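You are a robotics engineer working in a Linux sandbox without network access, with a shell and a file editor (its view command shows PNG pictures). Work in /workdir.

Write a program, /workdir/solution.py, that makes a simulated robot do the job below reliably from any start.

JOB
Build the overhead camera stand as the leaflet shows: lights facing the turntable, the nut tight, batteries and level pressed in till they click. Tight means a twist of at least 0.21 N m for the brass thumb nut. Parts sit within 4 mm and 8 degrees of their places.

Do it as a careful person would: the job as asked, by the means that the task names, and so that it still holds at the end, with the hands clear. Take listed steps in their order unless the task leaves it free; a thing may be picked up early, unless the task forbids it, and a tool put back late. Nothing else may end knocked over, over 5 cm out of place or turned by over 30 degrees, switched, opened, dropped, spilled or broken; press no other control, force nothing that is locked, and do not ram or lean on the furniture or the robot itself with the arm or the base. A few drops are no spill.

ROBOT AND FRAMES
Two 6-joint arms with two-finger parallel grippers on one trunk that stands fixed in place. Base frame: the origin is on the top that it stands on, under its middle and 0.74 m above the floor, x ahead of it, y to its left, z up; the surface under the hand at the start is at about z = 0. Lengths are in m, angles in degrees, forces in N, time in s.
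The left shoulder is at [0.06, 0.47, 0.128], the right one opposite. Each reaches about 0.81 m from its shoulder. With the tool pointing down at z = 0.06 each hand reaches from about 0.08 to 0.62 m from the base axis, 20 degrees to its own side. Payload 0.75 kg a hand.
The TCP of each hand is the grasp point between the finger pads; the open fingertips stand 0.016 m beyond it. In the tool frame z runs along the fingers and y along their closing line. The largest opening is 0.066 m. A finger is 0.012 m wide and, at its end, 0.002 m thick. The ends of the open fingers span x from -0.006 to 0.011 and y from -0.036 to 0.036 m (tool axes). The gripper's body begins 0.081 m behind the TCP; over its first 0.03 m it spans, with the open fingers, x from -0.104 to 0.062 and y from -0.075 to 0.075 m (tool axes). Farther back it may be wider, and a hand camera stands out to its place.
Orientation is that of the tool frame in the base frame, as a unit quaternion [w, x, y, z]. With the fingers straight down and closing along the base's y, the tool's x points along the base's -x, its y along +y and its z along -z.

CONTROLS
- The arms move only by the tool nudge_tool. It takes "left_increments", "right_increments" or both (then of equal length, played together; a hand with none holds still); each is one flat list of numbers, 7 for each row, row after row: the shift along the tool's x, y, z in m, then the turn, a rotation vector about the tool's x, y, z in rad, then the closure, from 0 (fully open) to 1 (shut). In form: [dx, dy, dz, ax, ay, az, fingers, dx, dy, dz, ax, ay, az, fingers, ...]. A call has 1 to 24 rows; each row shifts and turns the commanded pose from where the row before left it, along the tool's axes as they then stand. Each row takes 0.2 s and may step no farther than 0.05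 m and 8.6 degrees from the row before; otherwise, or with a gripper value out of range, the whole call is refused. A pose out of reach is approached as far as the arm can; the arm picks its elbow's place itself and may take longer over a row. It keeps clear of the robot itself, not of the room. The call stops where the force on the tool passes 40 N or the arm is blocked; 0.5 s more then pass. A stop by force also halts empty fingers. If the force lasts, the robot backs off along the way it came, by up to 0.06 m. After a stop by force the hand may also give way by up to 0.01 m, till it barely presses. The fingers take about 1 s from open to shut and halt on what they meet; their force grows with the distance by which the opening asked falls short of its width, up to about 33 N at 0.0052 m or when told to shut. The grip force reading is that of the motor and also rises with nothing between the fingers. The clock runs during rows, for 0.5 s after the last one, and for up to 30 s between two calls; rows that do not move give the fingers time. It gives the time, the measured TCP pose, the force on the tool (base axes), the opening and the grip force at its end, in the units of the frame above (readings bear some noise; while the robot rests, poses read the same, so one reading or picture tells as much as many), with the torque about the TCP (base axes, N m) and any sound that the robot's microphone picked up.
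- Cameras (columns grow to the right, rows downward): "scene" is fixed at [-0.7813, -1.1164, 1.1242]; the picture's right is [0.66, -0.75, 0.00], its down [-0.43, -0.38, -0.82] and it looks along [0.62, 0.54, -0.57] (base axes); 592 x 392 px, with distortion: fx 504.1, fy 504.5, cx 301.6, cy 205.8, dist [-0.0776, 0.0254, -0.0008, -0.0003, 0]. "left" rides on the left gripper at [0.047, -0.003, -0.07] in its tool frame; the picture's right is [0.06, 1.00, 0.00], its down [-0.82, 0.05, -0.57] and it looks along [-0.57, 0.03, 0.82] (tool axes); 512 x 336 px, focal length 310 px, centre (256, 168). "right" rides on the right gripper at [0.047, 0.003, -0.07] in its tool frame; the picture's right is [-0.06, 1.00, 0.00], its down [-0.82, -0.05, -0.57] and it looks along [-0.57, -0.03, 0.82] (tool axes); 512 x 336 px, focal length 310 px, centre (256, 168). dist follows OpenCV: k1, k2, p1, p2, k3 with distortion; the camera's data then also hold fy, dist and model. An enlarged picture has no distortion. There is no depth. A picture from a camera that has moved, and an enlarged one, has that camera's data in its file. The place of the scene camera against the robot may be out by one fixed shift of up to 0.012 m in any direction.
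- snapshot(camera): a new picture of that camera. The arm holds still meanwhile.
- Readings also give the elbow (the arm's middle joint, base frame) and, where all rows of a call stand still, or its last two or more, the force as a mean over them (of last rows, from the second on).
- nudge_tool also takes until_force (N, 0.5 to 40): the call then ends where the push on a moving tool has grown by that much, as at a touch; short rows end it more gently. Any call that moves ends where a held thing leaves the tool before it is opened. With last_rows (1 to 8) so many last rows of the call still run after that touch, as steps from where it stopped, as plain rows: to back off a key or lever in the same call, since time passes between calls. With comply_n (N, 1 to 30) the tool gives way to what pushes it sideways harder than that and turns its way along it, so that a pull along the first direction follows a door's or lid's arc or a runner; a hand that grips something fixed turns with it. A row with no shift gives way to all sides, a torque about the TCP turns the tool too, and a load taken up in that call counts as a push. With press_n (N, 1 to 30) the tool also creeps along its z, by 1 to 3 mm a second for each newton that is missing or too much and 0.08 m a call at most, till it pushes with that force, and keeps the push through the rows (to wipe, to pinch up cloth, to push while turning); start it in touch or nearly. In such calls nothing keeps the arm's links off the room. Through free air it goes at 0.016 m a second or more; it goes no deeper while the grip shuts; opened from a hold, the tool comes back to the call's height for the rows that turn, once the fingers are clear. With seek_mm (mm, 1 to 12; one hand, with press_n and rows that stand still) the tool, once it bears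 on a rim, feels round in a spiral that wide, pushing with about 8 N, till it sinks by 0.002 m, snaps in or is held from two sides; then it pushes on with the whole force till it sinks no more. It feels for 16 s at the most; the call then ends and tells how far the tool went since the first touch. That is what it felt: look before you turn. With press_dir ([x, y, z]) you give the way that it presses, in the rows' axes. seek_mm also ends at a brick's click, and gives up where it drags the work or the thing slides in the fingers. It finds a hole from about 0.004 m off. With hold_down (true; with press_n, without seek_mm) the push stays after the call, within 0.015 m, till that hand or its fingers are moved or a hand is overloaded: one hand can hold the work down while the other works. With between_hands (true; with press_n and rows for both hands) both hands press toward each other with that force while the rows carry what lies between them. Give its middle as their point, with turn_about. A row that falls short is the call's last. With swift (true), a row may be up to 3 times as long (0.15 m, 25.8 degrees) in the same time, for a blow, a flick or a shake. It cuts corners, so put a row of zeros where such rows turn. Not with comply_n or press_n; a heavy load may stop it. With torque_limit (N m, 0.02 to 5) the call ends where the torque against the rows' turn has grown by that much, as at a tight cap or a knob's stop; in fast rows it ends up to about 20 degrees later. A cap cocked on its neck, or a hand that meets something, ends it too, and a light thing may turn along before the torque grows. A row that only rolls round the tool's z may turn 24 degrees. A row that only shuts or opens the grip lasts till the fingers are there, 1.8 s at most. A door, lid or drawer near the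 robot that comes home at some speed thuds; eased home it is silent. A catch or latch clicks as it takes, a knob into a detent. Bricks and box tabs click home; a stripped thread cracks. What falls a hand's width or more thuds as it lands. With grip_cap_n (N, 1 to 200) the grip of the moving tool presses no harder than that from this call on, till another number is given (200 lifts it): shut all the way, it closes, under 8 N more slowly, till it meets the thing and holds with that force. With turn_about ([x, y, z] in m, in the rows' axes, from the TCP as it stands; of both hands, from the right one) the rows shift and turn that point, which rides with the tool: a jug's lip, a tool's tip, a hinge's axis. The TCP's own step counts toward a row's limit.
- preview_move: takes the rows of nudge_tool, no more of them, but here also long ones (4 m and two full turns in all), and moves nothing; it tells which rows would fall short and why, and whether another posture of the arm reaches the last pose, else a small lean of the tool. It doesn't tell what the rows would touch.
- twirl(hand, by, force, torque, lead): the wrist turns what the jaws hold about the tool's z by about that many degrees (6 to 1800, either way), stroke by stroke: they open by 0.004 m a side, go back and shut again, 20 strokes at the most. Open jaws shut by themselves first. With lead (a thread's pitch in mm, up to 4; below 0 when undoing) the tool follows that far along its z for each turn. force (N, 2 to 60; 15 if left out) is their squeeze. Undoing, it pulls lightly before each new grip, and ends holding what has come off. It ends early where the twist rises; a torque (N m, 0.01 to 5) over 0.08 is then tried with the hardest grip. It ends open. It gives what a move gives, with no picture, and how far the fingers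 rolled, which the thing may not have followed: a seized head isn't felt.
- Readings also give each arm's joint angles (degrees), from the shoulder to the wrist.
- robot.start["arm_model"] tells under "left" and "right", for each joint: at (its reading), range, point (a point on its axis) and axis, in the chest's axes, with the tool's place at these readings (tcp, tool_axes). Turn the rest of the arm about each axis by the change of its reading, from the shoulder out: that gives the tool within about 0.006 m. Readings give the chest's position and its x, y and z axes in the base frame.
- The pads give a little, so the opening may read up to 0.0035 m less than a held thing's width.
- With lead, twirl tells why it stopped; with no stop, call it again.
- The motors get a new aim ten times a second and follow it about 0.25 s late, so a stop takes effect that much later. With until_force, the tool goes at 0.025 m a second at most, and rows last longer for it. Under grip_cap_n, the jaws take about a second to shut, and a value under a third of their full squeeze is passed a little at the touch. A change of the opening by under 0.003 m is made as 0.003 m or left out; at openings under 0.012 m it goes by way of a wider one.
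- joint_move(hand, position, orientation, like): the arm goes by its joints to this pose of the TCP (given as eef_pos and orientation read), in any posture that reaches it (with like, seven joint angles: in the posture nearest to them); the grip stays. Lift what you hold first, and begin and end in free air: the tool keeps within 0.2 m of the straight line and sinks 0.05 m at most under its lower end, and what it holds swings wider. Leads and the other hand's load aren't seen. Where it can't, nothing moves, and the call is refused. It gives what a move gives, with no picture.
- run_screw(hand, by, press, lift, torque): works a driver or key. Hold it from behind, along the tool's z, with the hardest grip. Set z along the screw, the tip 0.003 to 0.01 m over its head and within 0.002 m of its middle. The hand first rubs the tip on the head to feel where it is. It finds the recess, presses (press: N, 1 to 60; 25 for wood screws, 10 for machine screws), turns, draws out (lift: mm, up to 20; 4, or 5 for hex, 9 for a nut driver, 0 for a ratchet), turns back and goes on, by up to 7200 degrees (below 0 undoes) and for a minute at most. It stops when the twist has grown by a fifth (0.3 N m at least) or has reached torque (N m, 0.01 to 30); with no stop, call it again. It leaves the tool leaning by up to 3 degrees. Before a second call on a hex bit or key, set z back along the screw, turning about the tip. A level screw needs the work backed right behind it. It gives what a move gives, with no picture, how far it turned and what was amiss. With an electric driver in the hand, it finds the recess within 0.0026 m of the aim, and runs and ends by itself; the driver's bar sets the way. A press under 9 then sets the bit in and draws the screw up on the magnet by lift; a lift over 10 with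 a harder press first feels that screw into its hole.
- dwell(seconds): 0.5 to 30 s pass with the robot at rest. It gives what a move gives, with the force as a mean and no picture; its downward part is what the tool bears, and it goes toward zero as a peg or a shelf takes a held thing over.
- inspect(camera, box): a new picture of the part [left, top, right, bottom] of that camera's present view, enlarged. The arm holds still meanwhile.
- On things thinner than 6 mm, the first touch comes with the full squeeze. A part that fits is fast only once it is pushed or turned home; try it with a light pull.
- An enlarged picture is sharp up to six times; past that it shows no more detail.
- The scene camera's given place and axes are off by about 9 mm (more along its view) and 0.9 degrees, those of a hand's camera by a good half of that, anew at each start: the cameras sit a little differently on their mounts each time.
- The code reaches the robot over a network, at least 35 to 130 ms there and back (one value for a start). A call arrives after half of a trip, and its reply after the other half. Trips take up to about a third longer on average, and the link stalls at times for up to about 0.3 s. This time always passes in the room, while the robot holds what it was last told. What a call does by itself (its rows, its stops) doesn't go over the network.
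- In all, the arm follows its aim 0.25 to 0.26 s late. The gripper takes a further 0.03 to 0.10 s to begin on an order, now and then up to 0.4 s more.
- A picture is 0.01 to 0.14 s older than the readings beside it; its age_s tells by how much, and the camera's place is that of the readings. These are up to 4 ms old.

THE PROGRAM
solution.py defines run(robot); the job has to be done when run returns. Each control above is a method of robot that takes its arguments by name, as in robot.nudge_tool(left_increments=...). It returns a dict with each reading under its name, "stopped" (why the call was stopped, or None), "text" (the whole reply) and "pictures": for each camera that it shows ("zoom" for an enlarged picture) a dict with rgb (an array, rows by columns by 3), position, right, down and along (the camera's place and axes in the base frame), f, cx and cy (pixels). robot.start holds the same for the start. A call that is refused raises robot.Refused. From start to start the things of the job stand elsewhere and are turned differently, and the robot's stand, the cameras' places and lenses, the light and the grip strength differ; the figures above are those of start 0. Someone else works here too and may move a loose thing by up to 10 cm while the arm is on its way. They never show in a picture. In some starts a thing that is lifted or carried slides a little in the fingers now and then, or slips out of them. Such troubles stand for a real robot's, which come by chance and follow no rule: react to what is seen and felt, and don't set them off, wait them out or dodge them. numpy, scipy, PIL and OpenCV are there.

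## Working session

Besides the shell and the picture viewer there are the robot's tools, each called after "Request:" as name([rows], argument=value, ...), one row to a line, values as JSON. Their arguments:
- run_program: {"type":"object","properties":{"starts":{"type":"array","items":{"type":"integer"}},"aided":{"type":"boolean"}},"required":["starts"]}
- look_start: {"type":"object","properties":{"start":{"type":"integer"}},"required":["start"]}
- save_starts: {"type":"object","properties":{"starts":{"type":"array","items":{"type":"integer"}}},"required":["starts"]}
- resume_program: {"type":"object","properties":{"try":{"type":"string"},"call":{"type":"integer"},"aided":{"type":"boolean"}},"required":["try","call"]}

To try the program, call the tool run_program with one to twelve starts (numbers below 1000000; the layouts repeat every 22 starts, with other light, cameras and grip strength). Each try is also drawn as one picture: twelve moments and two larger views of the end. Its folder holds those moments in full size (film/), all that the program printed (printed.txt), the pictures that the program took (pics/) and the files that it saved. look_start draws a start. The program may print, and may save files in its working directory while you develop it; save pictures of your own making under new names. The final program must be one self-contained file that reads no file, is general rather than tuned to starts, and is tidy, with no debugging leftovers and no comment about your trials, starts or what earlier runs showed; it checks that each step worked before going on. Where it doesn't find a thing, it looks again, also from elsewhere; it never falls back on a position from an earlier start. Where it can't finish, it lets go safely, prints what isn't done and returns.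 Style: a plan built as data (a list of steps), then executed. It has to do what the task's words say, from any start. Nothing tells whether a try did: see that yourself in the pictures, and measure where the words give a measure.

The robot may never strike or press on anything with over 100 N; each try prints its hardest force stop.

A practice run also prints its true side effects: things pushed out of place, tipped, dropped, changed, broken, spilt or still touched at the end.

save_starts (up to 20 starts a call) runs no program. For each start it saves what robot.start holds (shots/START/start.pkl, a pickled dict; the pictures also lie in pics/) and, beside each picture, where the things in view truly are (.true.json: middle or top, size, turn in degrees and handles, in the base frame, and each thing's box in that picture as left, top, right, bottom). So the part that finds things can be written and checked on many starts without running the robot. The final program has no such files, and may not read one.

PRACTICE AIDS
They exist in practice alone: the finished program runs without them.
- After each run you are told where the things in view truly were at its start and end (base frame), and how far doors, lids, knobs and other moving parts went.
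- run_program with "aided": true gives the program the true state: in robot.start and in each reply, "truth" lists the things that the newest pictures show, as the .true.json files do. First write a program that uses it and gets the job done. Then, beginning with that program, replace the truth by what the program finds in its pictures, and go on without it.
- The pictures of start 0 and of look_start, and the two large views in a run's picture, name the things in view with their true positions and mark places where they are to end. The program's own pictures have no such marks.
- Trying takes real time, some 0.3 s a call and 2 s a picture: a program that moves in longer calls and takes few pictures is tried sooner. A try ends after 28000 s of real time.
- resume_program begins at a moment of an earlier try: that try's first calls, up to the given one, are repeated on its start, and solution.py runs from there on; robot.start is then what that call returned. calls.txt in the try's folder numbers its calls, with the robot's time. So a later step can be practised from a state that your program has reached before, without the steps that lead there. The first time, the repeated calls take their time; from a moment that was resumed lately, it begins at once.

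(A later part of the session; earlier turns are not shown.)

```bash
cd /workdir; cat src/a_geometry.py src/b_kinematics.py src/c_shapes.py
```

```text
from collections import namedtuple
from copy import copy

import cv2
import numpy as np
from scipy.optimize import least_squares
from scipy.sparse.csgraph import dijkstra
from scipy.spatial import cKDTree
from scipy.spatial.transform import Rotation

# ---------------------------------------------------------------- rigid motions (mm, degrees)

DEG = np.pi / 180
UP = np.array([0.0, 0.0, 1.0])


def unit(v):
    return v / np.maximum(np.linalg.norm(v, axis=-1, keepdims=True), 1e-12)


def grid(*axes):
    """All combinations of the given values, one to a row."""
    return np.stack(np.meshgrid(*axes, indexing="ij"), -1).reshape(-1, len(axes)).astype(float)


def shift(x=0.0, y=0.0, z=0.0):
    pose = np.zeros(np.broadcast(x, y, z).shape + (4, 4)) + np.eye(4)
    pose[..., 0, 3], pose[..., 1, 3], pose[..., 2, 3] = x, y, z
    return pose


def turn(axis, degrees):
    """A turn about the axis 'x', 'y' or 'z'."""
    j, k = {"x": (1, 2), "y": (2, 0), "z": (0, 1)}[axis]
    angle = np.asarray(degrees) * DEG
    pose = np.zeros(angle.shape + (4, 4)) + np.eye(4)
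    pose[..., j, j] = pose[..., k, k] = np.cos(angle)
    pose[..., k, j], pose[..., j, k] = np.sin(angle), -np.sin(angle)
    return pose


def motion(step):
    """The pose for a shift step[:3] and a rotation vector step[3:]."""
    step = np.asarray(step, float)
    pose = shift(*step.T[:3])
    pose[..., :3, :3] = Rotation.from_rotvec(step[..., 3:], degrees=True).as_matrix()
    return pose


def step_of(pose):
    """The inverse of motion()."""
    return np.concatenate([pose[..., :3, 3], Rotation.from_matrix(pose[..., :3, :3]).as_rotvec(degrees=True)], -1)


def inverse(pose):
    back = np.zeros_like(pose) + np.eye(4)
    back[..., :3, :3] = np.swapaxes(pose[..., :3, :3], -1, -2)
    back[..., :3, 3:] = -back[..., :3, :3] @ pose[..., :3, 3:]
    return back


def carry(pose, points):
    offset = pose[..., None, :3, 3] if np.ndim(points) > 1 else pose[..., :3, 3]
    return points @ np.swapaxes(pose[..., :3, :3], -1, -2) + offset


def gap_between(a, b):
    """Distance and angle between poses."""
    cos = (np.sum(a[..., :3, :3] * b[..., :3, :3], (-2, -1)) - 1) / 2
    return np.linalg.norm((a - b)[..., :3, 3], axis=-1), np.arccos(np.clip(cos, -1, 1)) / DEG


def heading(pose):
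    return np.arctan2(pose[..., 1, 0], pose[..., 0, 0]) / DEG


def lean(pose):
    return np.arccos(np.clip(pose[..., 2, 2], -1, 1)) / DEG


def adjoint(pose):
    """Maps a small step in a frame's own axes to the same step in the outer frame."""
    rot, (x, y, z) = pose[:3, :3], pose[:3, 3]
    out = np.zeros((6, 6))
    out[:3, :3] = out[3:, 3:] = rot
    out[:3, 3:] = np.array([[0, -z, y], [z, 0, -x], [-y, x, 0]]) @ rot * DEG
    return out
# ---------------------------------------------------------------- arm kinematics

UPPER_ARM, ELBOW_OFFSET, FOREARM, HAND_LENGTH = 300.0, 60.0, 300.0, 200.0
LINKS = shift(x=[0, 0, ELBOW_OFFSET, 0, 0, 0], z=[0, 0, UPPER_ARM, FOREARM, 0, 0])
DOWN = turn("y", 180)


def pose_from_reading(reading, hand):
    w, x, y, z = reading[hand + "_orientation"]
    pose = shift(*np.array(reading[hand + "_eef_pos"]) * 1000)
    pose[:3, :3] = Rotation.from_quat([x, y, z, w]).as_matrix()
    return pose


class Kinematics:
    """Six joints: waist, shoulder, elbow, forearm roll, wrist pitch and wrist roll."""

    def __init__(self, start, hand):
        model = start["arm_model"][hand]
        self.shoulder = (np.array(start["chest position"]) + model["point"][1]) * 1000
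        self.sense = np.array([model["axis"][0][2], 1, 1] * 2)[[0, 1, 2, 3, 4, 0]]
        self.limits = np.array(model["range"])[[0, 1, 3, 4, 5, 6]]

    def chain(self, joints):
        """The frames after each joint, and last the tool's."""
        pose, frames = shift(*self.shoulder), []
        for link, axis, angle in zip(LINKS, "zyyzyz", np.moveaxis(joints * self.sense, -1, 0)):
            pose = pose @ link @ turn(axis, angle)
            frames.append(pose)
        return frames + [pose @ shift(z=HAND_LENGTH)]

    def forward(self, joints):
        return self.chain(joints)[-1]

    def solve(self, pose):
        """The joints for tool poses, with the elbow up and the wrist bent forward; stretched where out of reach."""
        x, y, z = np.moveaxis(pose[..., :3, 3] - HAND_LENGTH * pose[..., :3, 2] - self.shoulder, -1, 0)
        upper, crook = np.hypot(UPPER_ARM, ELBOW_OFFSET), np.arctan2(ELBOW_OFFSET, UPPER_ARM)
        bend = np.arccos(np.clip((x * x + y * y + z * z - upper ** 2 - FOREARM ** 2) / (2 * upper * FOREARM), -1, 1))
        rise = np.arctan2(np.hypot(x, y), z) - np.arctan2(FOREARM * np.sin(bend), upper + FOREARM * np.cos(bend))
        wrist = inverse(turn("z", np.arctan2(y, x) / DEG) @ turn("y", (rise + bend) / DEG)) @ pose
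        angles = [np.arctan2(y, x), rise - crook, bend + crook, np.arctan2(wrist[..., 1, 2], wrist[..., 0, 2]),
                  np.arccos(np.clip(wrist[..., 2, 2], -1, 1)), np.arctan2(wrist[..., 2, 1], -wrist[..., 2, 0])]
        return np.stack(angles, -1) / DEG * self.sense

    def leeway(self, joints):
        """Degrees left to the nearest joint stop, stretched elbow or straight wrist."""
        low = np.maximum(self.limits[:, 0], [-150, -180, 22, -110, 14, -180])
        high = np.minimum(self.limits[:, 1], [150, 180, 180, 110, 180, 180])
        return np.min(np.minimum(joints - low, high - joints) * [1, 1, 0.5, 1, 0.5, 1], -1)
# ---------------------------------------------------------------- solids and their edges

Edges = namedtuple("Edges", "point along face_a face_b fillet line length")


def join_edges(parts):
    lines = np.cumsum([0] + [e.line.max(initial=-1) + 1 for e in parts])
    parts = [e._replace(line=e.line + first) for e, first in zip(parts, lines)]
    return Edges(*(np.concatenate(field) for field in zip(*parts)))


def pick_edges(edges, keep):
    return Edges(*(field[keep] for field in edges))


def straight_edge(start, end, face_a, face_b, fillet, spacing):
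    length = np.linalg.norm(end - start)
    count = int(np.clip(round(length / spacing + 0.013), 3, 120))
    share = (np.arange(count)[:, None] + 0.5) / count
    ones = np.ones((count, 1))
    return Edges(start + share * (end - start), ones * unit(end - start), ones * face_a, ones * face_b,
                 np.full(count, float(fillet)), np.zeros(count, int), np.full(count, length / count))


class Solid:
    """A convex prism between two outlines, or an upright cylinder, less its holes."""

    def __init__(self, low, high, radius=0.0, holes=(), fillet=0.0):
        self.low, self.high = np.array(low, float), np.array(high, float)
        self.radius, self.holes, self.fillet = radius, holes, fillet
        if radius:
            self.normals = np.array([[0, 0, -1.0], [0, 0, 1.0]])
            self.offsets = np.array([-self.low[2], self.high[2]])
            return
        low, high = self.low, self.high
        ahead = np.roll(low, -1, 0) + np.roll(high, -1, 0) - low - high
        normals = np.vstack([np.cross(ahead, high - low), np.cross(low[1] - low[0], low[2] - low[1]),
                             np.cross(high[1] - high[0], high[2] - high[1])])
        anchors = np.vstack([low, low[:1], high[:1]])
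        outward = np.sign(np.sum(normals * (anchors - (low + high).mean(0) / 2), 1))
        self.normals = unit(normals) * outward[:, None]
        self.offsets = np.sum(self.normals * anchors, 1)

    def outside(self, points):
        """Roughly how far points lie outside, holes not counted; below zero inside."""
        depth = (points @ self.normals.T - self.offsets).max(-1)
        if self.radius:
            depth = np.maximum(depth, np.linalg.norm(points[..., :2] - self.low[:2], axis=-1) - self.radius)
        return depth

    def distance(self, points):
        depth = self.outside(points)
        for hole in self.holes:
            depth = np.maximum(depth, -hole.outside(points))
        return depth

    def span(self, starts, rays):
        """Where rays enter and leave, in ray lengths."""
        rate = rays @ self.normals.T
        rate[np.abs(rate) < 1e-9] = 1e-9
        cross = (self.offsets - starts @ self.normals.T) / rate
        enter, leave = np.where(rate < 0, cross, -9).max(1), np.where(rate > 0, cross, 9).min(1)
        if self.radius:
            off, flat = starts[:, :2] - self.low[:2], rays[:, :2]
            a, b = np.sum(flat * flat, 1) + 1e-9, np.sum(off * flat, 1)
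            square = b * b - a * (np.sum(off * off, 1) - self.radius ** 2)
            root = np.sqrt(np.maximum(square, 0))
            enter = np.maximum(enter, np.where(square > 0, (-b - root) / a, 9))
            leave = np.minimum(leave, (-b + root) / a)
        return enter, leave

    def blocks(self, starts, rays):
        enter, leave = self.span(starts, rays)
        enter, leave = np.maximum(enter, 0), np.minimum(leave, 1)
        blocked = leave > enter + 2e-4
        for hole in self.holes:
            first, last = hole.span(starts, rays)
            blocked &= (first > enter + 2e-4) | (last < leave - 2e-4)
        return blocked

    def edges(self, spacing):
        if self.radius:
            count = 8 * max(3, round(2 * np.pi * self.radius / spacing / 8))
            angle = 2 * np.pi * (np.arange(count) + 0.5) / count
            out = np.c_[np.cos(angle), np.sin(angle), np.zeros(count)]
            return [Edges(end + self.radius * out, np.cross([0, 0, 1], out), out, np.tile(cap, (count, 1)),
                          np.full(count, float(self.fillet)), np.arange(count) * 8 // count,
                          np.full(count, 2 * np.pi * self.radius / count))
                    for end, cap in zip((self.low, self.high), self.normals)]
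        found, sides = [], len(self.low)
        for i in range(sides):
            j = (i + 1) % sides
            for start, end, other in ((self.low[i], self.low[j], sides), (self.high[i], self.high[j], sides + 1),
                                      (self.low[j], self.high[j], j)):
                found.append(straight_edge(start, end, self.normals[i], self.normals[other], self.fillet, spacing))
        return found

    def hole_edges(self, spacing):
        """The rims and inner corners of the holes."""
        found = []
        for hole in self.holes:
            low, high = hole.low.copy(), hole.high.copy()
            low[..., 2] = np.maximum(low[..., 2], self.low[..., 2].min())
            high[..., 2] = np.minimum(high[..., 2], self.high[..., 2].max())
            found += Solid(low, high, hole.radius).edges(spacing)
        return found

    def flanks(self, eye, spacing):
        """A cylinder's two outline edges as seen from eye."""
        off = np.r_[eye[:2] - self.low[:2], 0]
        away = np.linalg.norm(off)
        if away < 1.05 * self.radius:
            return []
        cos = self.radius / away
        outs = [cos * off / away + side * np.sqrt(1 - cos ** 2) * np.cross([0, 0, 1], off / away) for side in (-1, 1)]
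        return [straight_edge(self.low + self.radius * out, self.high + self.radius * out, out, out, 0, spacing)
                for out in outs]


def prism(outline, z, at=(0, 0), yaw=0, **more):
    place = shift(*at) @ turn("z", yaw)
    return Solid(*(carry(place, np.c_[outline, np.full(len(outline), level)]) for level in z), **more)


def box(wide, deep, z, **more):
    return prism(np.array([[-1, -1], [1, -1], [1, 1], [-1, 1]]) * [wide / 2, deep / 2], z, **more)


def taper(low, high, **more):
    """A solid between two level rectangles, each given as (x from, x to, y from, y to, z)."""
    return Solid(*([[x0, y0, z], [x1, y0, z], [x1, y1, z], [x0, y1, z]] for x0, x1, y0, y1, z in (low, high)), **more)


def cylinder(diameter, z, at=(0, 0), **more):
    return Solid([*at, z[0]], [*at, z[1]], diameter / 2, **more)


def pocket(block, wide, deep, z, lead_in=0.0, **place):
    """Solids for block(z, holes) with an open-topped pocket whose mouth is chamfered by lead_in."""
    low, floor, top = z
    hole = box(wide, deep, (floor, top + 9), **place)
    if not lead_in:
        return [block((low, top), [hole])]
    throat = box(wide, deep, (top - lead_in, top), **place)
    mouth = box(wide + 2 * lead_in, deep + 2 * lead_in, (top - lead_in, top), **place)
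    return [block((low, top - lead_in), [hole]), block((top - lead_in, top), [Solid(throat.low, mouth.high)])]


def socket(wide, deep, wall, z, lead_in=0.0, **place):
    """A pocket with walls round it, from z[0] up to z[-1]."""
    def block(span, holes):
        return box(wide + 2 * wall, deep + 2 * wall, span, holes=holes, **place)
    return pocket(block, wide, deep, (z[0], z[-2], z[-1]), lead_in, **place)


def mark(solid):
    """The outline of a solid's top, as a line drawn on a flat face."""
    edges = join_edges(solid.edges(1.0)[1::3])
    return edges._replace(face_a=edges.face_b)


class Shape:
    """A union of solids, with the points of its true edges."""

    def __init__(self, *solids, spacing=1.0, marks=()):
        self.solids, self.spacing = solids, spacing
        self.candidates = join_edges([e for s in solids for e in s.edges(spacing) + s.hole_edges(spacing)])
        self.edges = self.true_edges(self.candidates)
        if marks:
            self.edges = join_edges([self.edges, *marks])
        self.low, self.high = self.candidates.point.min(0), self.candidates.point.max(0)
        self.middle, self.reach = (self.low + self.high) / 2, np.linalg.norm(self.high - self.low) / 2
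        self.corners = grid(*zip(self.low, self.high))

    def box_distance(self, points):
        x, y, z = np.moveaxis(np.maximum(self.low - points, points - self.high), -1, 0)
        most = np.maximum(np.maximum(x, y), z)
        return np.where(most < 0, most, np.sqrt(np.maximum(x, 0) ** 2 + np.maximum(y, 0) ** 2 + np.maximum(z, 0) ** 2))

    def distance(self, points):
        return np.min([s.distance(points) for s in self.solids], 0)

    def true_edges(self, edges):
        """Keeps the points where the union has a corner, and gives them that corner's outward faces."""
        angle = np.arange(24) * 15 * DEG
        first, second = edges.face_a, np.cross(edges.along, edges.face_a)

        def around(by):
            return first * np.cos(by)[..., None] + second * np.sin(by)[..., None]

        filled = np.array([self.distance(edges.point + 0.15 * around(a + 7.5 * DEG)) < 0 for a in angle]).T
        begins, ends = filled & ~np.roll(filled, 1, 1), ~filled & np.roll(filled, 1, 1)
        edges = edges._replace(face_a=around(angle[begins.argmax(1)] - 90 * DEG),
                               face_b=around(angle[ends.argmax(1)] + 90 * DEG),
                               fillet=np.where(filled.sum(1) < 8, edges.fillet, 0))
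        keep = (begins.sum(1) == 1) & (np.abs(filled.sum(1) - 12) > 1)
        keep[cKDTree(edges.point).query_pairs(0.02, output_type="ndarray")[:, 1]] = False
        return pick_edges(edges, keep)

    def facing(self, eye):
        """The edges that face eye, moved to where their rounding makes them appear, and which are outlines."""
        edges = join_edges([self.edges] + [e for s in self.solids if s.radius for e in s.flanks(eye, self.spacing)])
        ray = unit(eye - edges.point)
        sees_a, sees_b = np.sum(ray * edges.face_a, 1) > -1e-6, np.sum(ray * edges.face_b, 1) > -1e-6
        outline = (sees_a != sees_b) | (np.sum(edges.face_a * edges.face_b, 1) > 0.999)
        out = edges.face_a + edges.face_b
        across = unit(np.cross(ray, edges.along))
        across *= np.sign(np.sum(across * out, 1))[:, None]
        surface = np.where(outline[:, None], across, unit(out))
        shown = edges.point + edges.fillet[:, None] * (surface - out)
        return edges, shown, outline, sees_a | sees_b

    def blocks(self, starts, rays):
        blocked = np.zeros(len(starts), bool)
        share = np.clip(np.sum((self.middle - starts) * rays, 1) / np.sum(rays * rays, 1), 0, 1)
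        near = np.linalg.norm(starts + share[:, None] * rays - self.middle, axis=1) < self.reach
        if near.any():
            blocked[near] = np.any([s.blocks(starts[near], rays[near]) for s in self.solids], 0)
        return blocked


class Cloud:
    """Points that stand for a moving body; it reaches pad beyond them."""

    def __init__(self, points, pad):
        self.points, self.pad = points, pad
        self.middle = (points.min(0) + points.max(0)) / 2
        self.reach = np.linalg.norm(points - self.middle, axis=1).max() + pad


def skin(solid, spacing, pad):
    """A cloud over the faces of a four-sided solid."""
    corners = np.array([solid.low, solid.high])[:, [0, 1, 3, 2]].reshape(2, 2, 2, 3)
    lengths = [np.linalg.norm(np.diff(corners, axis=k), axis=-1).max() for k in range(3)]
    share = grid(*(np.linspace(0, 1, int(length / spacing) + 2) for length in lengths))
    share = share[np.any(share % 1 == 0, 1)]
    return Cloud(np.einsum("in,jn,kn,ijkc->nc", *([1 - s, s] for s in share.T), corners), pad)


def room_between(movers, obstacles, room):
    """Lowers room to the clearances between (cloud, poses) and (shape, pose or poses); below zero they collide."""
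    middles = np.stack([carry(poses, cloud.middle) for cloud, poses in movers], 1)
    reaches = np.array([cloud.reach for cloud, _ in movers])
    for shape, pose in obstacles:
        back = inverse(pose)
        beyond = shape.box_distance(carry(back, middles)) - reaches
        for k in np.flatnonzero(np.any(beyond < room[:, None], 0)):
            (cloud, poses), near = movers[k], (beyond[:, k] < room) & (room > -5)
            if near.any():
                points = carry((back[near] if back.ndim > 2 else back) @ poses[near], cloud.points)
                gaps = shape.box_distance(points)
                close = gaps < room[near, None] + cloud.pad
                if close.any():
                    gaps[close] = np.maximum(gaps[close], shape.distance(points[close]))
                    room[near] = np.minimum(room[near], gaps.min(1) - cloud.pad)
    return room
```

```bash
cd /workdir; cat src/d_parts.py src/e_vision.py
```

```text
# ---------------------------------------------------------------- the robot's links

PAD = np.array([3.6, 0.0, 11.0])
WIDEST = 66.0
FINGER_CUTS = [(-20, 20, 6, 24, -81), (-29, 29, 6, 24, -54), (-17.8, 17.9, 4.4, 21.2, -30),
               (-7.6, 12.1, 1.6, 9.3, -2), (-1.2, 8.5, -0.1, 1.9, 15.6)]


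def finger(side):
    cuts = [(x0, x1, side * y0, side * y1, z) for x0, x1, y0, y1, z in FINGER_CUTS]
    return Shape(*map(taper, cuts, cuts[1:]))


FINGERS = {side: finger(side) for side in (-1, 1)}
HAND = Shape(box(44, 150, (-105, -78)), box(56, 56, (-165, -105)), box(84, 48, (-140, -86), at=(-66, 0)),
             box(42, 30, (-105, -68), at=(42, 0)), box(60, 80, (-225, -165)), spacing=8)
LOWER_ARM = Shape(box(40, 40, (40, 170)), box(60, 80, (170, 325)), box(70, 90, (-40, 40)), spacing=8)
TOP_ARM = Shape(box(30, 30, (70, 270)), box(50, 80, (-40, 70)), box(100, 90, (270, 330), at=(35, 0)), spacing=8)
FOOT = Shape(cylinder(120, (0, 75)), cylinder(205, (0, 14)), box(110, 110, (0, 70), at=(-140, 0)), spacing=8)
MAST = Shape(cylinder(105, (0, 105)), taper((-20, 30, -22, 22, 90), (-180, -130, -22, 22, 560)),
             box(130, 130, (540, 760), at=(-120, 0)), spacing=8)
FINGER_CLOUDS = {side: list(map(skin, shape.solids, (14, 11, 7, 4), (5, 3, 1, 0))) for side, shape in FINGERS.items()}
HAND_CLOUDS = [skin(solid, 16, 7) for solid in HAND.solids]
LOWER_ARM_CLOUDS = [skin(solid, 24, 12) for solid in LOWER_ARM.solids]
TOP_ARM_CLOUDS = [skin(solid, 24, 12) for solid in TOP_ARM.solids[::2]]

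# ---------------------------------------------------------------- the parts, each upright as it is built in

ACROSS = {"x": turn("z", 90), "y": np.eye(4), "z": turn("x", 90)}


def grips(across, width, pads, cost=0.0, tilts=range(-180, 180, 15), short=0.0):
    """(tool pose, width, cost) for jaws that close along an axis at each of the pad points, or short of them."""
    return [(shift(*pad) @ ACROSS[across] @ DOWN @ turn("y", tilt) @ turn("z", flip) @ shift(*-PAD - short * UP),
             width, cost + 0.4 * rank) for rank, pad in enumerate(pads) for tilt in tilts for flip in (0, 180)]


class Kind:
    """A kind of thing. It looks the same after each of its twins; it may be set down in each of its rests."""

    def __init__(self, name, shape, folds=1, holds=(), rests=(np.eye(4),), either_end=False):
        self.name, self.shape = name, shape
        self.twins = turn("z", np.arange(folds) * 360 / folds)
        if either_end:
            self.twins = np.concatenate([self.twins, self.twins @ shift(z=shape.high[2]) @ turn("y", 180)])
        self.rests = [self.resting(rest) for rest in rests]
        points = shape.edges.point
        self.cloud = Cloud(points[np.unique(np.round(points / 8), axis=0, return_index=True)[1]], 3)
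        if holds:
            self.grips, self.widths, self.grip_costs = map(np.array, zip(*holds))

    def resting(self, rotation):
        """The pose in which it stands on the table's origin, so turned."""
        x, y, _ = carry(rotation, self.shape.middle)
        return shift(-x, -y, -carry(rotation, self.shape.edges.point)[:, 2].min()) @ rotation


def sheet_of(name, wide, high):
    pads = [(x * (wide / 2 - 9), 0, high - drop) for drop, across in ((8, (0, 1, -1)), (30, (1, -1))) for x in across]
    return Kind(name, Shape(box(wide, 4, (0, high), fillet=0.4)), 2,
                grips("y", 4, pads, tilts=range(-120, 121, 15)), rests=())


LYING = turn("x", 90)
PIN = (0, -27.5)
BASE = Kind("stand base", Shape(
    box(299.4, 204.4, (3, 11), fillet=0.3), cylinder(10, (11, 17), at=PIN),
    *socket(20.65, 20.65, 2.95, (11, 61), 1.5, at=(0, 77.5)),
    *(solid for side in (-1, 1) for solid in socket(12.75, 12.75, 2.85, (11, 36), 1.5, at=(side * 125, -27.5))
      + socket(61.9, 5.1, 2.95, (11, 25), 1.5, at=(side * 72, 52.5), yaw=-side * 35)),
    spacing=1.5, marks=[mark(cylinder(6, (17, 19), at=PIN))]), rests=())
TURNTABLE = Kind("turntable", Shape(
    cylinder(110, (10, 28), holes=[cylinder(103.6, (13, 40))], fillet=0.3), cylinder(30, (0, 10)), spacing=1.5),
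    24, grips("y", 3.2, [(0, 53.4, 20)], tilts=(-30, -15, 0, 15, 30)))
WHITE_CARD = sheet_of("white bounce card", 60, 85)
BLACK_CARD = sheet_of("black bounce card", 60, 85)
DIFFUSER = sheet_of("daylight diffuser", 48, 64)
POST = Kind("light post", Shape(box(12, 12, (0, 80), fillet=0.7)), 4,
            grips("y", 12, [(0, 0, z) for z in (62, 42, 22)], short=2.5), rests=[LYING])
LIGHT = Kind("panel light", Shape(
    box(56, 26, (0, 50), at=(0, 1), fillet=0.6), *socket(31.3, 15.05, 2.9, (0, 5, 36), 1.5, at=(0, -22.5)),
    box(56.4, 8.4, (0, 5.2), at=(0, 18.2)),
    *(solid for side in (-1, 1) for solid in (box(2.4, 3.8, (5.2, 40), at=(side * 27, 17.9)),
                                              box(7.9, 2.6, (5.2, 40), at=(side * 24.25, 21.1))))),
    1, grips("x", 56, [(0, 0, 32)]) + grips("z", 50, [(0, 1, 25)], 1))
BATTERY = Kind("light battery", Shape(box(30, 14, (0, 56), fillet=1)), 2,
               grips("x", 30, [(0, 0, 43)], short=2.5), rests=[np.eye(4), LYING], either_end=True)
COLUMN = Kind("camera column", Shape(
    box(20, 20, (0, 161.5), fillet=0.8), box(14.2, 14.2, (161.5, 172.6), fillet=0.5),
    cylinder(7.8, (172.6, 187), fillet=0.8)), 4, grips("y", 20, [(0, 0, z) for z in (142, 110, 80)]), rests=[LYING])
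BRACKET = Kind("camera arm", Shape(
    box(30, 96, (0, 12), at=(0, 32), holes=[box(14.75, 14.75, (-1, 30))]),
    cylinder(25, (12, 17), at=(0, 50), holes=[cylinder(18.95, (0, 30), at=(0, 50))]),
    *(box(64, 50, z, at=(0, 105), holes=[cylinder(bore, (-1, 30), at=(0, 105))])
      for z, bore in (((0, 10.5), 31.6), ((10.5, 12), 35.2))),
    *socket(57.6, 39.5, 2.85, (12, 18), 1.5, at=(0, 105))), 1, grips("x", 30, [(0, 64, 6), (0, 32, 6)], short=2))
NUT = Kind("brass thumb nut", Shape(
    prism(14 * turn("z", np.arange(15, 360, 30))[:, :2, 0], (4, 16), holes=[cylinder(8.5, (-1, 20))]),
    cylinder(16, (0, 4)), spacing=0.7), 12, grips("y", 27, [(0, 0, 10.5)]))
CAMERA = Kind("small camera", Shape(
    box(56, 38, (22, 50), fillet=2), cylinder(28.7, (0, 22)),
    marks=[mark(cylinder(12.6, (49, 50))), mark(box(44.9, 29.3, (49, 50)))]), 2,
    grips("y", 38, [(0, 0, 38)]) + grips("x", 56, [(0, 0, 38)], 0.6))
LEVEL = Kind("bubble level", Shape(
    cylinder(18, (0, 16), fillet=1), spacing=0.7, marks=[mark(cylinder(ring, (15, 16))) for ring in (8.15, 4.04)]),
    12, grips("y", 18, [(0, 0, 11.5)]))
BLOCK = Kind("post block", Shape(box(160, 60, (0, 30), holes=[
    box(hole, hole, (6, 40), at=(x, 0)) for x, hole in ((-55, 16.8), (0, 24.9), (55, 16.8))]), spacing=1.5), 2)
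RACK = Kind("card rack", Shape(box(80, 170, (0, 26), holes=[
    box(wide, 8, (6, 40), at=(0, y)) for y, wide in ((-66, 52.5), (-22, 52.5), (22, 63.8), (66, 63.8))]), spacing=1.5))
# ---------------------------------------------------------------- pictures and model fitting

DIRECTIONS = 12


def told_camera(data):
    """A camera's pose as the robot gives it."""
    pose = shift(*np.array(data["position"]) * 1000)
    pose[:3, :3] = Rotation.from_matrix(np.c_[data["right"], data["down"], data["along"]]).as_matrix()
    return pose


class Picture:
    """An undistorted picture, taken from the frame eye; bodies are the robot's links as they stood."""

    def __init__(self, data, eye, bodies=()):
        self.rgb, self.eye, self.bodies = np.asarray(data["rgb"]), eye, bodies
        self.f, self.centre = data["f"], np.array([data["cx"], data["cy"]]) - 0.5
        self.size = np.array(self.rgb.shape[1::-1])
        self.smooth = cv2.GaussianBlur(16 * np.sqrt(self.rgb.astype(np.float32) + 12), (0, 0), 0.7)
        self._distances = None

    def project(self, points):
        return self.centre + self.f * points[..., :2] / np.maximum(points[..., 2:], 1)

    def rays(self, pixels):
        return np.concatenate([(pixels - self.centre) / self.f, np.ones(pixels.shape[:-1] + (1,))], -1)

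    def shows(self, pixels, margin=0):
        return np.all((pixels >= margin) & (pixels <= self.size - 1 - margin), -1)

    def colours(self, pixels):
        """The smoothed colours at pixels of shape (rows, columns, 2)."""
        return cv2.remap(self.smooth, pixels.astype(np.float32), None, cv2.INTER_CUBIC, borderMode=cv2.BORDER_REPLICATE)

    def distances(self):
        """For each direction of an edge's normal, every pixel's distance from the nearest such edge."""
        if self._distances is None:
            soft = cv2.GaussianBlur(self.smooth, (0, 0), 0.9)
            dx, dy = cv2.Scharr(soft, -1, 1, 0), cv2.Scharr(soft, -1, 0, 1)
            xx, xy, yy = (dx * dx).mean(2), (dx * dy).mean(2), (dy * dy).mean(2)
            angle, steep = 0.5 * np.arctan2(2 * xy, xx - yy), np.sqrt(xx + yy)
            noise = max(np.percentile(steep, 35), 5)
            thin = cv2.Canny((steep * np.cos(angle)).astype(np.int16), (steep * np.sin(angle)).astype(np.int16),
                             2.5 * noise, 4.5 * noise, L2gradient=True) > 0
            off = [np.abs((angle * DIRECTIONS / np.pi - k + DIRECTIONS / 2) % DIRECTIONS - DIRECTIONS / 2)
                   for k in range(DIRECTIONS)]
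            self._distances = np.array([cv2.distanceTransform((~(thin & (o < 1.3))).astype(np.uint8), cv2.DIST_L2, 3)
                                        for o in off], np.float16)
        return self._distances


def spread(doubt, pivot=np.eye(4)):
    """The covariance of a pose that is unsure by three shifts and three turns in the frame pivot."""
    root = adjoint(pivot) * np.maximum(doubt, 1e-3)
    return root @ root.T


class Frame:
    """A pose on a parent frame. With a doubt (a covariance in its own axes), pictures may correct it."""

    def __init__(self, pose, doubt=None, parent=None):
        self.anchor(pose, doubt, parent)

    def anchor(self, pose, doubt=None, parent=None):
        self.pose = self.expected = pose
        self.doubt = self.cov = doubt
        self.parent = parent

    def outer(self):
        return self.parent.world() if self.parent else np.eye(4)

    def world(self):
        return self.outer() @ self.pose

    def lineage(self):
        return [self] + (self.parent.lineage() if self.parent else [])


Trace = namedtuple("Trace", "point along pixel normal weight line outline index")


class Sighting:
    """A shape at a frame, as one picture shows it. One that isn't fitted only hides others."""

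    def __init__(self, picture, shape, frame, fitted=True):
        self.picture, self.shape, self.frame, self.fitted = picture, shape, frame, fitted
        self.trace, self.support, self.seen = None, 0.0, 0.0

    def pose(self):
        return inverse(self.picture.eye.world()) @ self.frame.world()

    def sense(self, frame):
        """1 where the shape moves with frame, -1 where the camera does, 0 where both or neither do."""
        return (frame in self.frame.lineage()) - (frame in self.picture.eye.lineage())

    def find_trace(self, others=()):
        """Works out which of the shape's edge points show in the picture."""
        pose, picture = self.pose(), self.picture
        eye = inverse(pose)[:3, 3]
        edges, shown, outline, faces = self.shape.facing(eye)
        ahead = carry(pose, shown)
        index = np.flatnonzero(faces & (ahead[:, 2] > 15) & picture.shows(picture.project(ahead), 3))
        starts = edges.point[index] + 0.12 * (edges.face_a + edges.face_b)[index]
        hidden = self.shape.blocks(starts, eye - starts)
        for other in others:
            if other is not self and other.picture is picture:
                back = inverse(other.pose())
                starts_there = carry(back @ pose, starts + 0.3 * unit(eye - starts))
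                hidden |= other.shape.blocks(starts_there, back[:3, 3] - starts_there)
        index = index[~hidden]
        pixel = picture.project(ahead[index])
        run = 10 * (picture.project(carry(pose, shown[index] + 0.1 * edges.along[index])) - pixel)
        normal = unit(run)[:, ::-1] * [1, -1]
        weight = np.linalg.norm(run, axis=1) * edges.length[index]
        line, outline = edges.line[index], outline[index]
        if len(index) > 1:
            a, b = cKDTree(pixel).query_pairs(np.clip(np.median(weight), 3.0, 8.0), output_type="ndarray").T
            crowded = ((line[a] != line[b]) & (np.abs(np.sum(normal[a] * normal[b], 1)) > 0.95)
                       & (np.abs(np.sum((pixel[a] - pixel[b]) * normal[a], 1)) < 2.6)
                       & (np.linalg.norm(shown[index[a]] - shown[index[b]], axis=1) > 1.2 * self.shape.spacing))
            close = np.zeros(len(index), bool)
            close[a[crowded]] = close[b[crowded]] = True
            weight = weight * np.where(close, np.where(outline, 0.3, 0.1), 1)
        self.trace = Trace(shown[index], edges.along[index], pixel, normal, weight, line, outline, index)
        return self.trace

    def match(self, radius):
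        """For each traced point, how far along its normal the picture's edge lies, and how clear that edge is."""
        trace = self.trace
        pixel = self.picture.project(carry(self.pose(), trace.point))
        reach = int(radius * 2) + 4
        across = np.arange(-reach, reach + 1) / 2
        centres = pixel[:, None] + across[:, None] * trace.normal[:, None]
        side = (trace.normal[:, ::-1] * [1, -1] * np.clip(trace.weight, 0.5, 6)[:, None] / 3)[:, None]
        profile = sum(self.picture.colours(centres + k * side) for k in (-1, 0, 1)) / 3
        slope = profile[:, 2:] - profile[:, :-2]
        total, count = slope.copy(), np.ones(len(slope))
        for k in range(1, int(np.clip(5 / np.median(trace.weight), 1, 4)) + 1):
            joined = (trace.line[k:] == trace.line[:-k]) & (trace.index[k:] - trace.index[:-k] == k)
            total[k:] += slope[:-k] * joined[:, None, None]
            total[:-k] += slope[k:] * joined[:, None, None]
            count[k:] += joined
            count[:-k] += joined
        steep = np.sqrt(np.mean(total ** 2, 2)) / count[:, None]
        before, here, after = steep[:, :-2], steep[:, 1:-1], steep[:, 2:]
        offset = across[2:-2] + 0.25 * (before - after) / np.minimum(before - 2 * here + after, -1e-6)
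        clear = np.where((here >= before) & (here > after), here ** 2 / (here ** 2 + 1.2 ** 2), 0)
        best = np.argmax(clear * np.sqrt(here) * np.exp(-2 * (across[2:-2] / radius) ** 2), 1)
        rows = np.arange(len(best))
        return np.clip(offset[rows, best], -radius - 1, radius + 1), clear[rows, best]

    def slopes(self, frame):
        """How each traced point moves along its normal with a frame's six coordinates."""
        ahead, normal = carry(self.pose(), self.trace.point), self.trace.normal
        push = np.c_[normal, -np.sum(normal * ahead[:, :2], 1) / ahead[:, 2]] * self.picture.f / ahead[:, 2:]
        camera = inverse(frame.world()) @ self.picture.eye.world()
        push = push @ camera[:3, :3].T
        return self.sense(frame) * np.c_[push, np.cross(carry(camera, ahead), push) * DEG]

    def weights(self, offset, clear, tolerance):
        """Inverse variances of the matches; the points of one edge count for little more than one."""
        trace = self.trace
        weight = trace.weight * clear * np.where(trace.outline, 1, 0.6) / (1 + (offset / tolerance) ** 2) ** 2
        length = np.bincount(trace.line, trace.weight)[trace.line]
        spread = np.hypot(0.25, 0.08 * self.picture.f / carry(self.pose(), trace.point)[:, 2])
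        return weight / (20 + length / 2) / spread ** 2

    def likeness(self, frame, poses, blur):
        """For poses of a frame, the length of traced edge that lies on like edges of the picture."""
        trace, picture = self.trace, self.picture
        moves = frame.outer() @ poses @ inverse(frame.world())
        poses = inverse(picture.eye.world()) @ (moves if self.sense(frame) > 0 else inverse(moves)) @ self.frame.world()
        some = slice(None, None, max(1, len(trace.point) // 160))
        pixel = picture.project(carry(poses, trace.point[some]))
        way = np.round(np.arctan2(trace.normal[some, 1], trace.normal[some, 0]) * DIRECTIONS / np.pi).astype(int)
        column, row = np.clip(np.round(pixel), 0, picture.size - 1).astype(int).transpose(2, 0, 1)
        near = 1 / (1 + (picture.distances()[way % DIRECTIONS, row, column].astype(float) / blur) ** 2)
        return np.where(picture.shows(pixel), near, 0.2) @ trace.weight[some] * some.step


def search(frame, sightings, tries=400):
    """Moves one frame, within its doubt, to where the pictures' edges agree best with the shapes."""
    rng = np.random.default_rng(0)
    mine = [s for s in sightings if s.fitted and s.sense(frame) and len(s.find_trace(sightings).point) > 3]
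    if not mine:
        return
    root = np.linalg.cholesky(frame.doubt)
    sway = max(np.sqrt(np.average(np.sum((s.slopes(frame) @ root) ** 2, 1), weights=s.trace.weight)) for s in mine)
    length = sum(s.trace.weight.sum() for s in mine)
    home = np.linalg.solve(root, step_of(inverse(frame.expected) @ frame.pose))
    guesses, width = np.vstack([home, 1.3 * rng.standard_normal((3 * tries, 6))]), 0.6
    while True:
        blur, poses = max(1.2, 0.5 * width * sway), frame.expected @ motion(guesses @ root.T)
        score = sum(s.likeness(frame, poses, blur) for s in mine) - 0.003 * length * np.sum(guesses ** 2, 1)
        order = np.argsort(-score)
        if width * sway < 1.0:
            frame.pose = poses[order[0]]
            return
        elite, width = guesses[order[:tries // 14]], 0.6 * width
        parents = elite[rng.integers(len(elite), size=(3, tries))]
        mixed = parents[0] + rng.uniform(0, 0.7, (tries, 1)) * (parents[1] - parents[2])
        guesses = np.vstack([elite, mixed + 0.6 * width * rng.standard_normal((tries, 6))])


def refine(sightings, radii=(5, 4, 3, 2.5, 2, 2)):
    """Adjusts all doubted frames together so that the shapes' edges lie on the pictures' edges."""
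    fitted = [s for s in sightings if s.fitted]
    frames = dict.fromkeys(f for s in fitted for f in s.frame.lineage() + s.picture.eye.lineage() if f.doubt is not None)
    place = {frame: slice(6 * i, 6 * i + 6) for i, frame in enumerate(frames)}
    for round_, radius in enumerate(radii):
        normal, pull = np.zeros((6 * len(place),) * 2), np.zeros(6 * len(place))
        for frame, at in place.items():
            normal[at, at] = np.linalg.inv(frame.doubt)
            pull[at] = normal[at, at] @ step_of(inverse(frame.pose) @ frame.expected)
        for s in fitted:
            if round_ in (0, len(radii) // 2):
                s.find_trace(sightings)
            s.seen, s.support = s.trace.weight.sum(), 0.0
            if len(s.trace.point) < 4:
                continue
            offset, clear = s.match(radius)
            s.support = np.average(clear / (1 + (offset / 1.2) ** 4), weights=s.trace.weight)
            weight, slope = s.weights(offset, clear, 0.6 * radius), np.zeros((len(offset), len(pull)))
            for frame in filter(s.sense, place):
                slope[:, place[frame]] = s.slopes(frame)
            normal += slope.T @ (slope * weight[:, None])
            pull += slope.T @ (weight * offset)
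        cov = np.linalg.inv(normal)
        for frame, at in place.items():
            frame.pose, frame.cov = frame.pose @ motion((cov @ pull)[at]), cov[at, at]


def support_of(frame, sightings):
    """The share of a frame's traced edge that the pictures bear out, and that edge's length in pixels."""
    mine = [s for s in sightings if s.frame is frame and s.fitted]
    seen = sum(s.seen for s in mine)
    return sum(s.support * s.seen for s in mine) / max(seen, 1), seen
```

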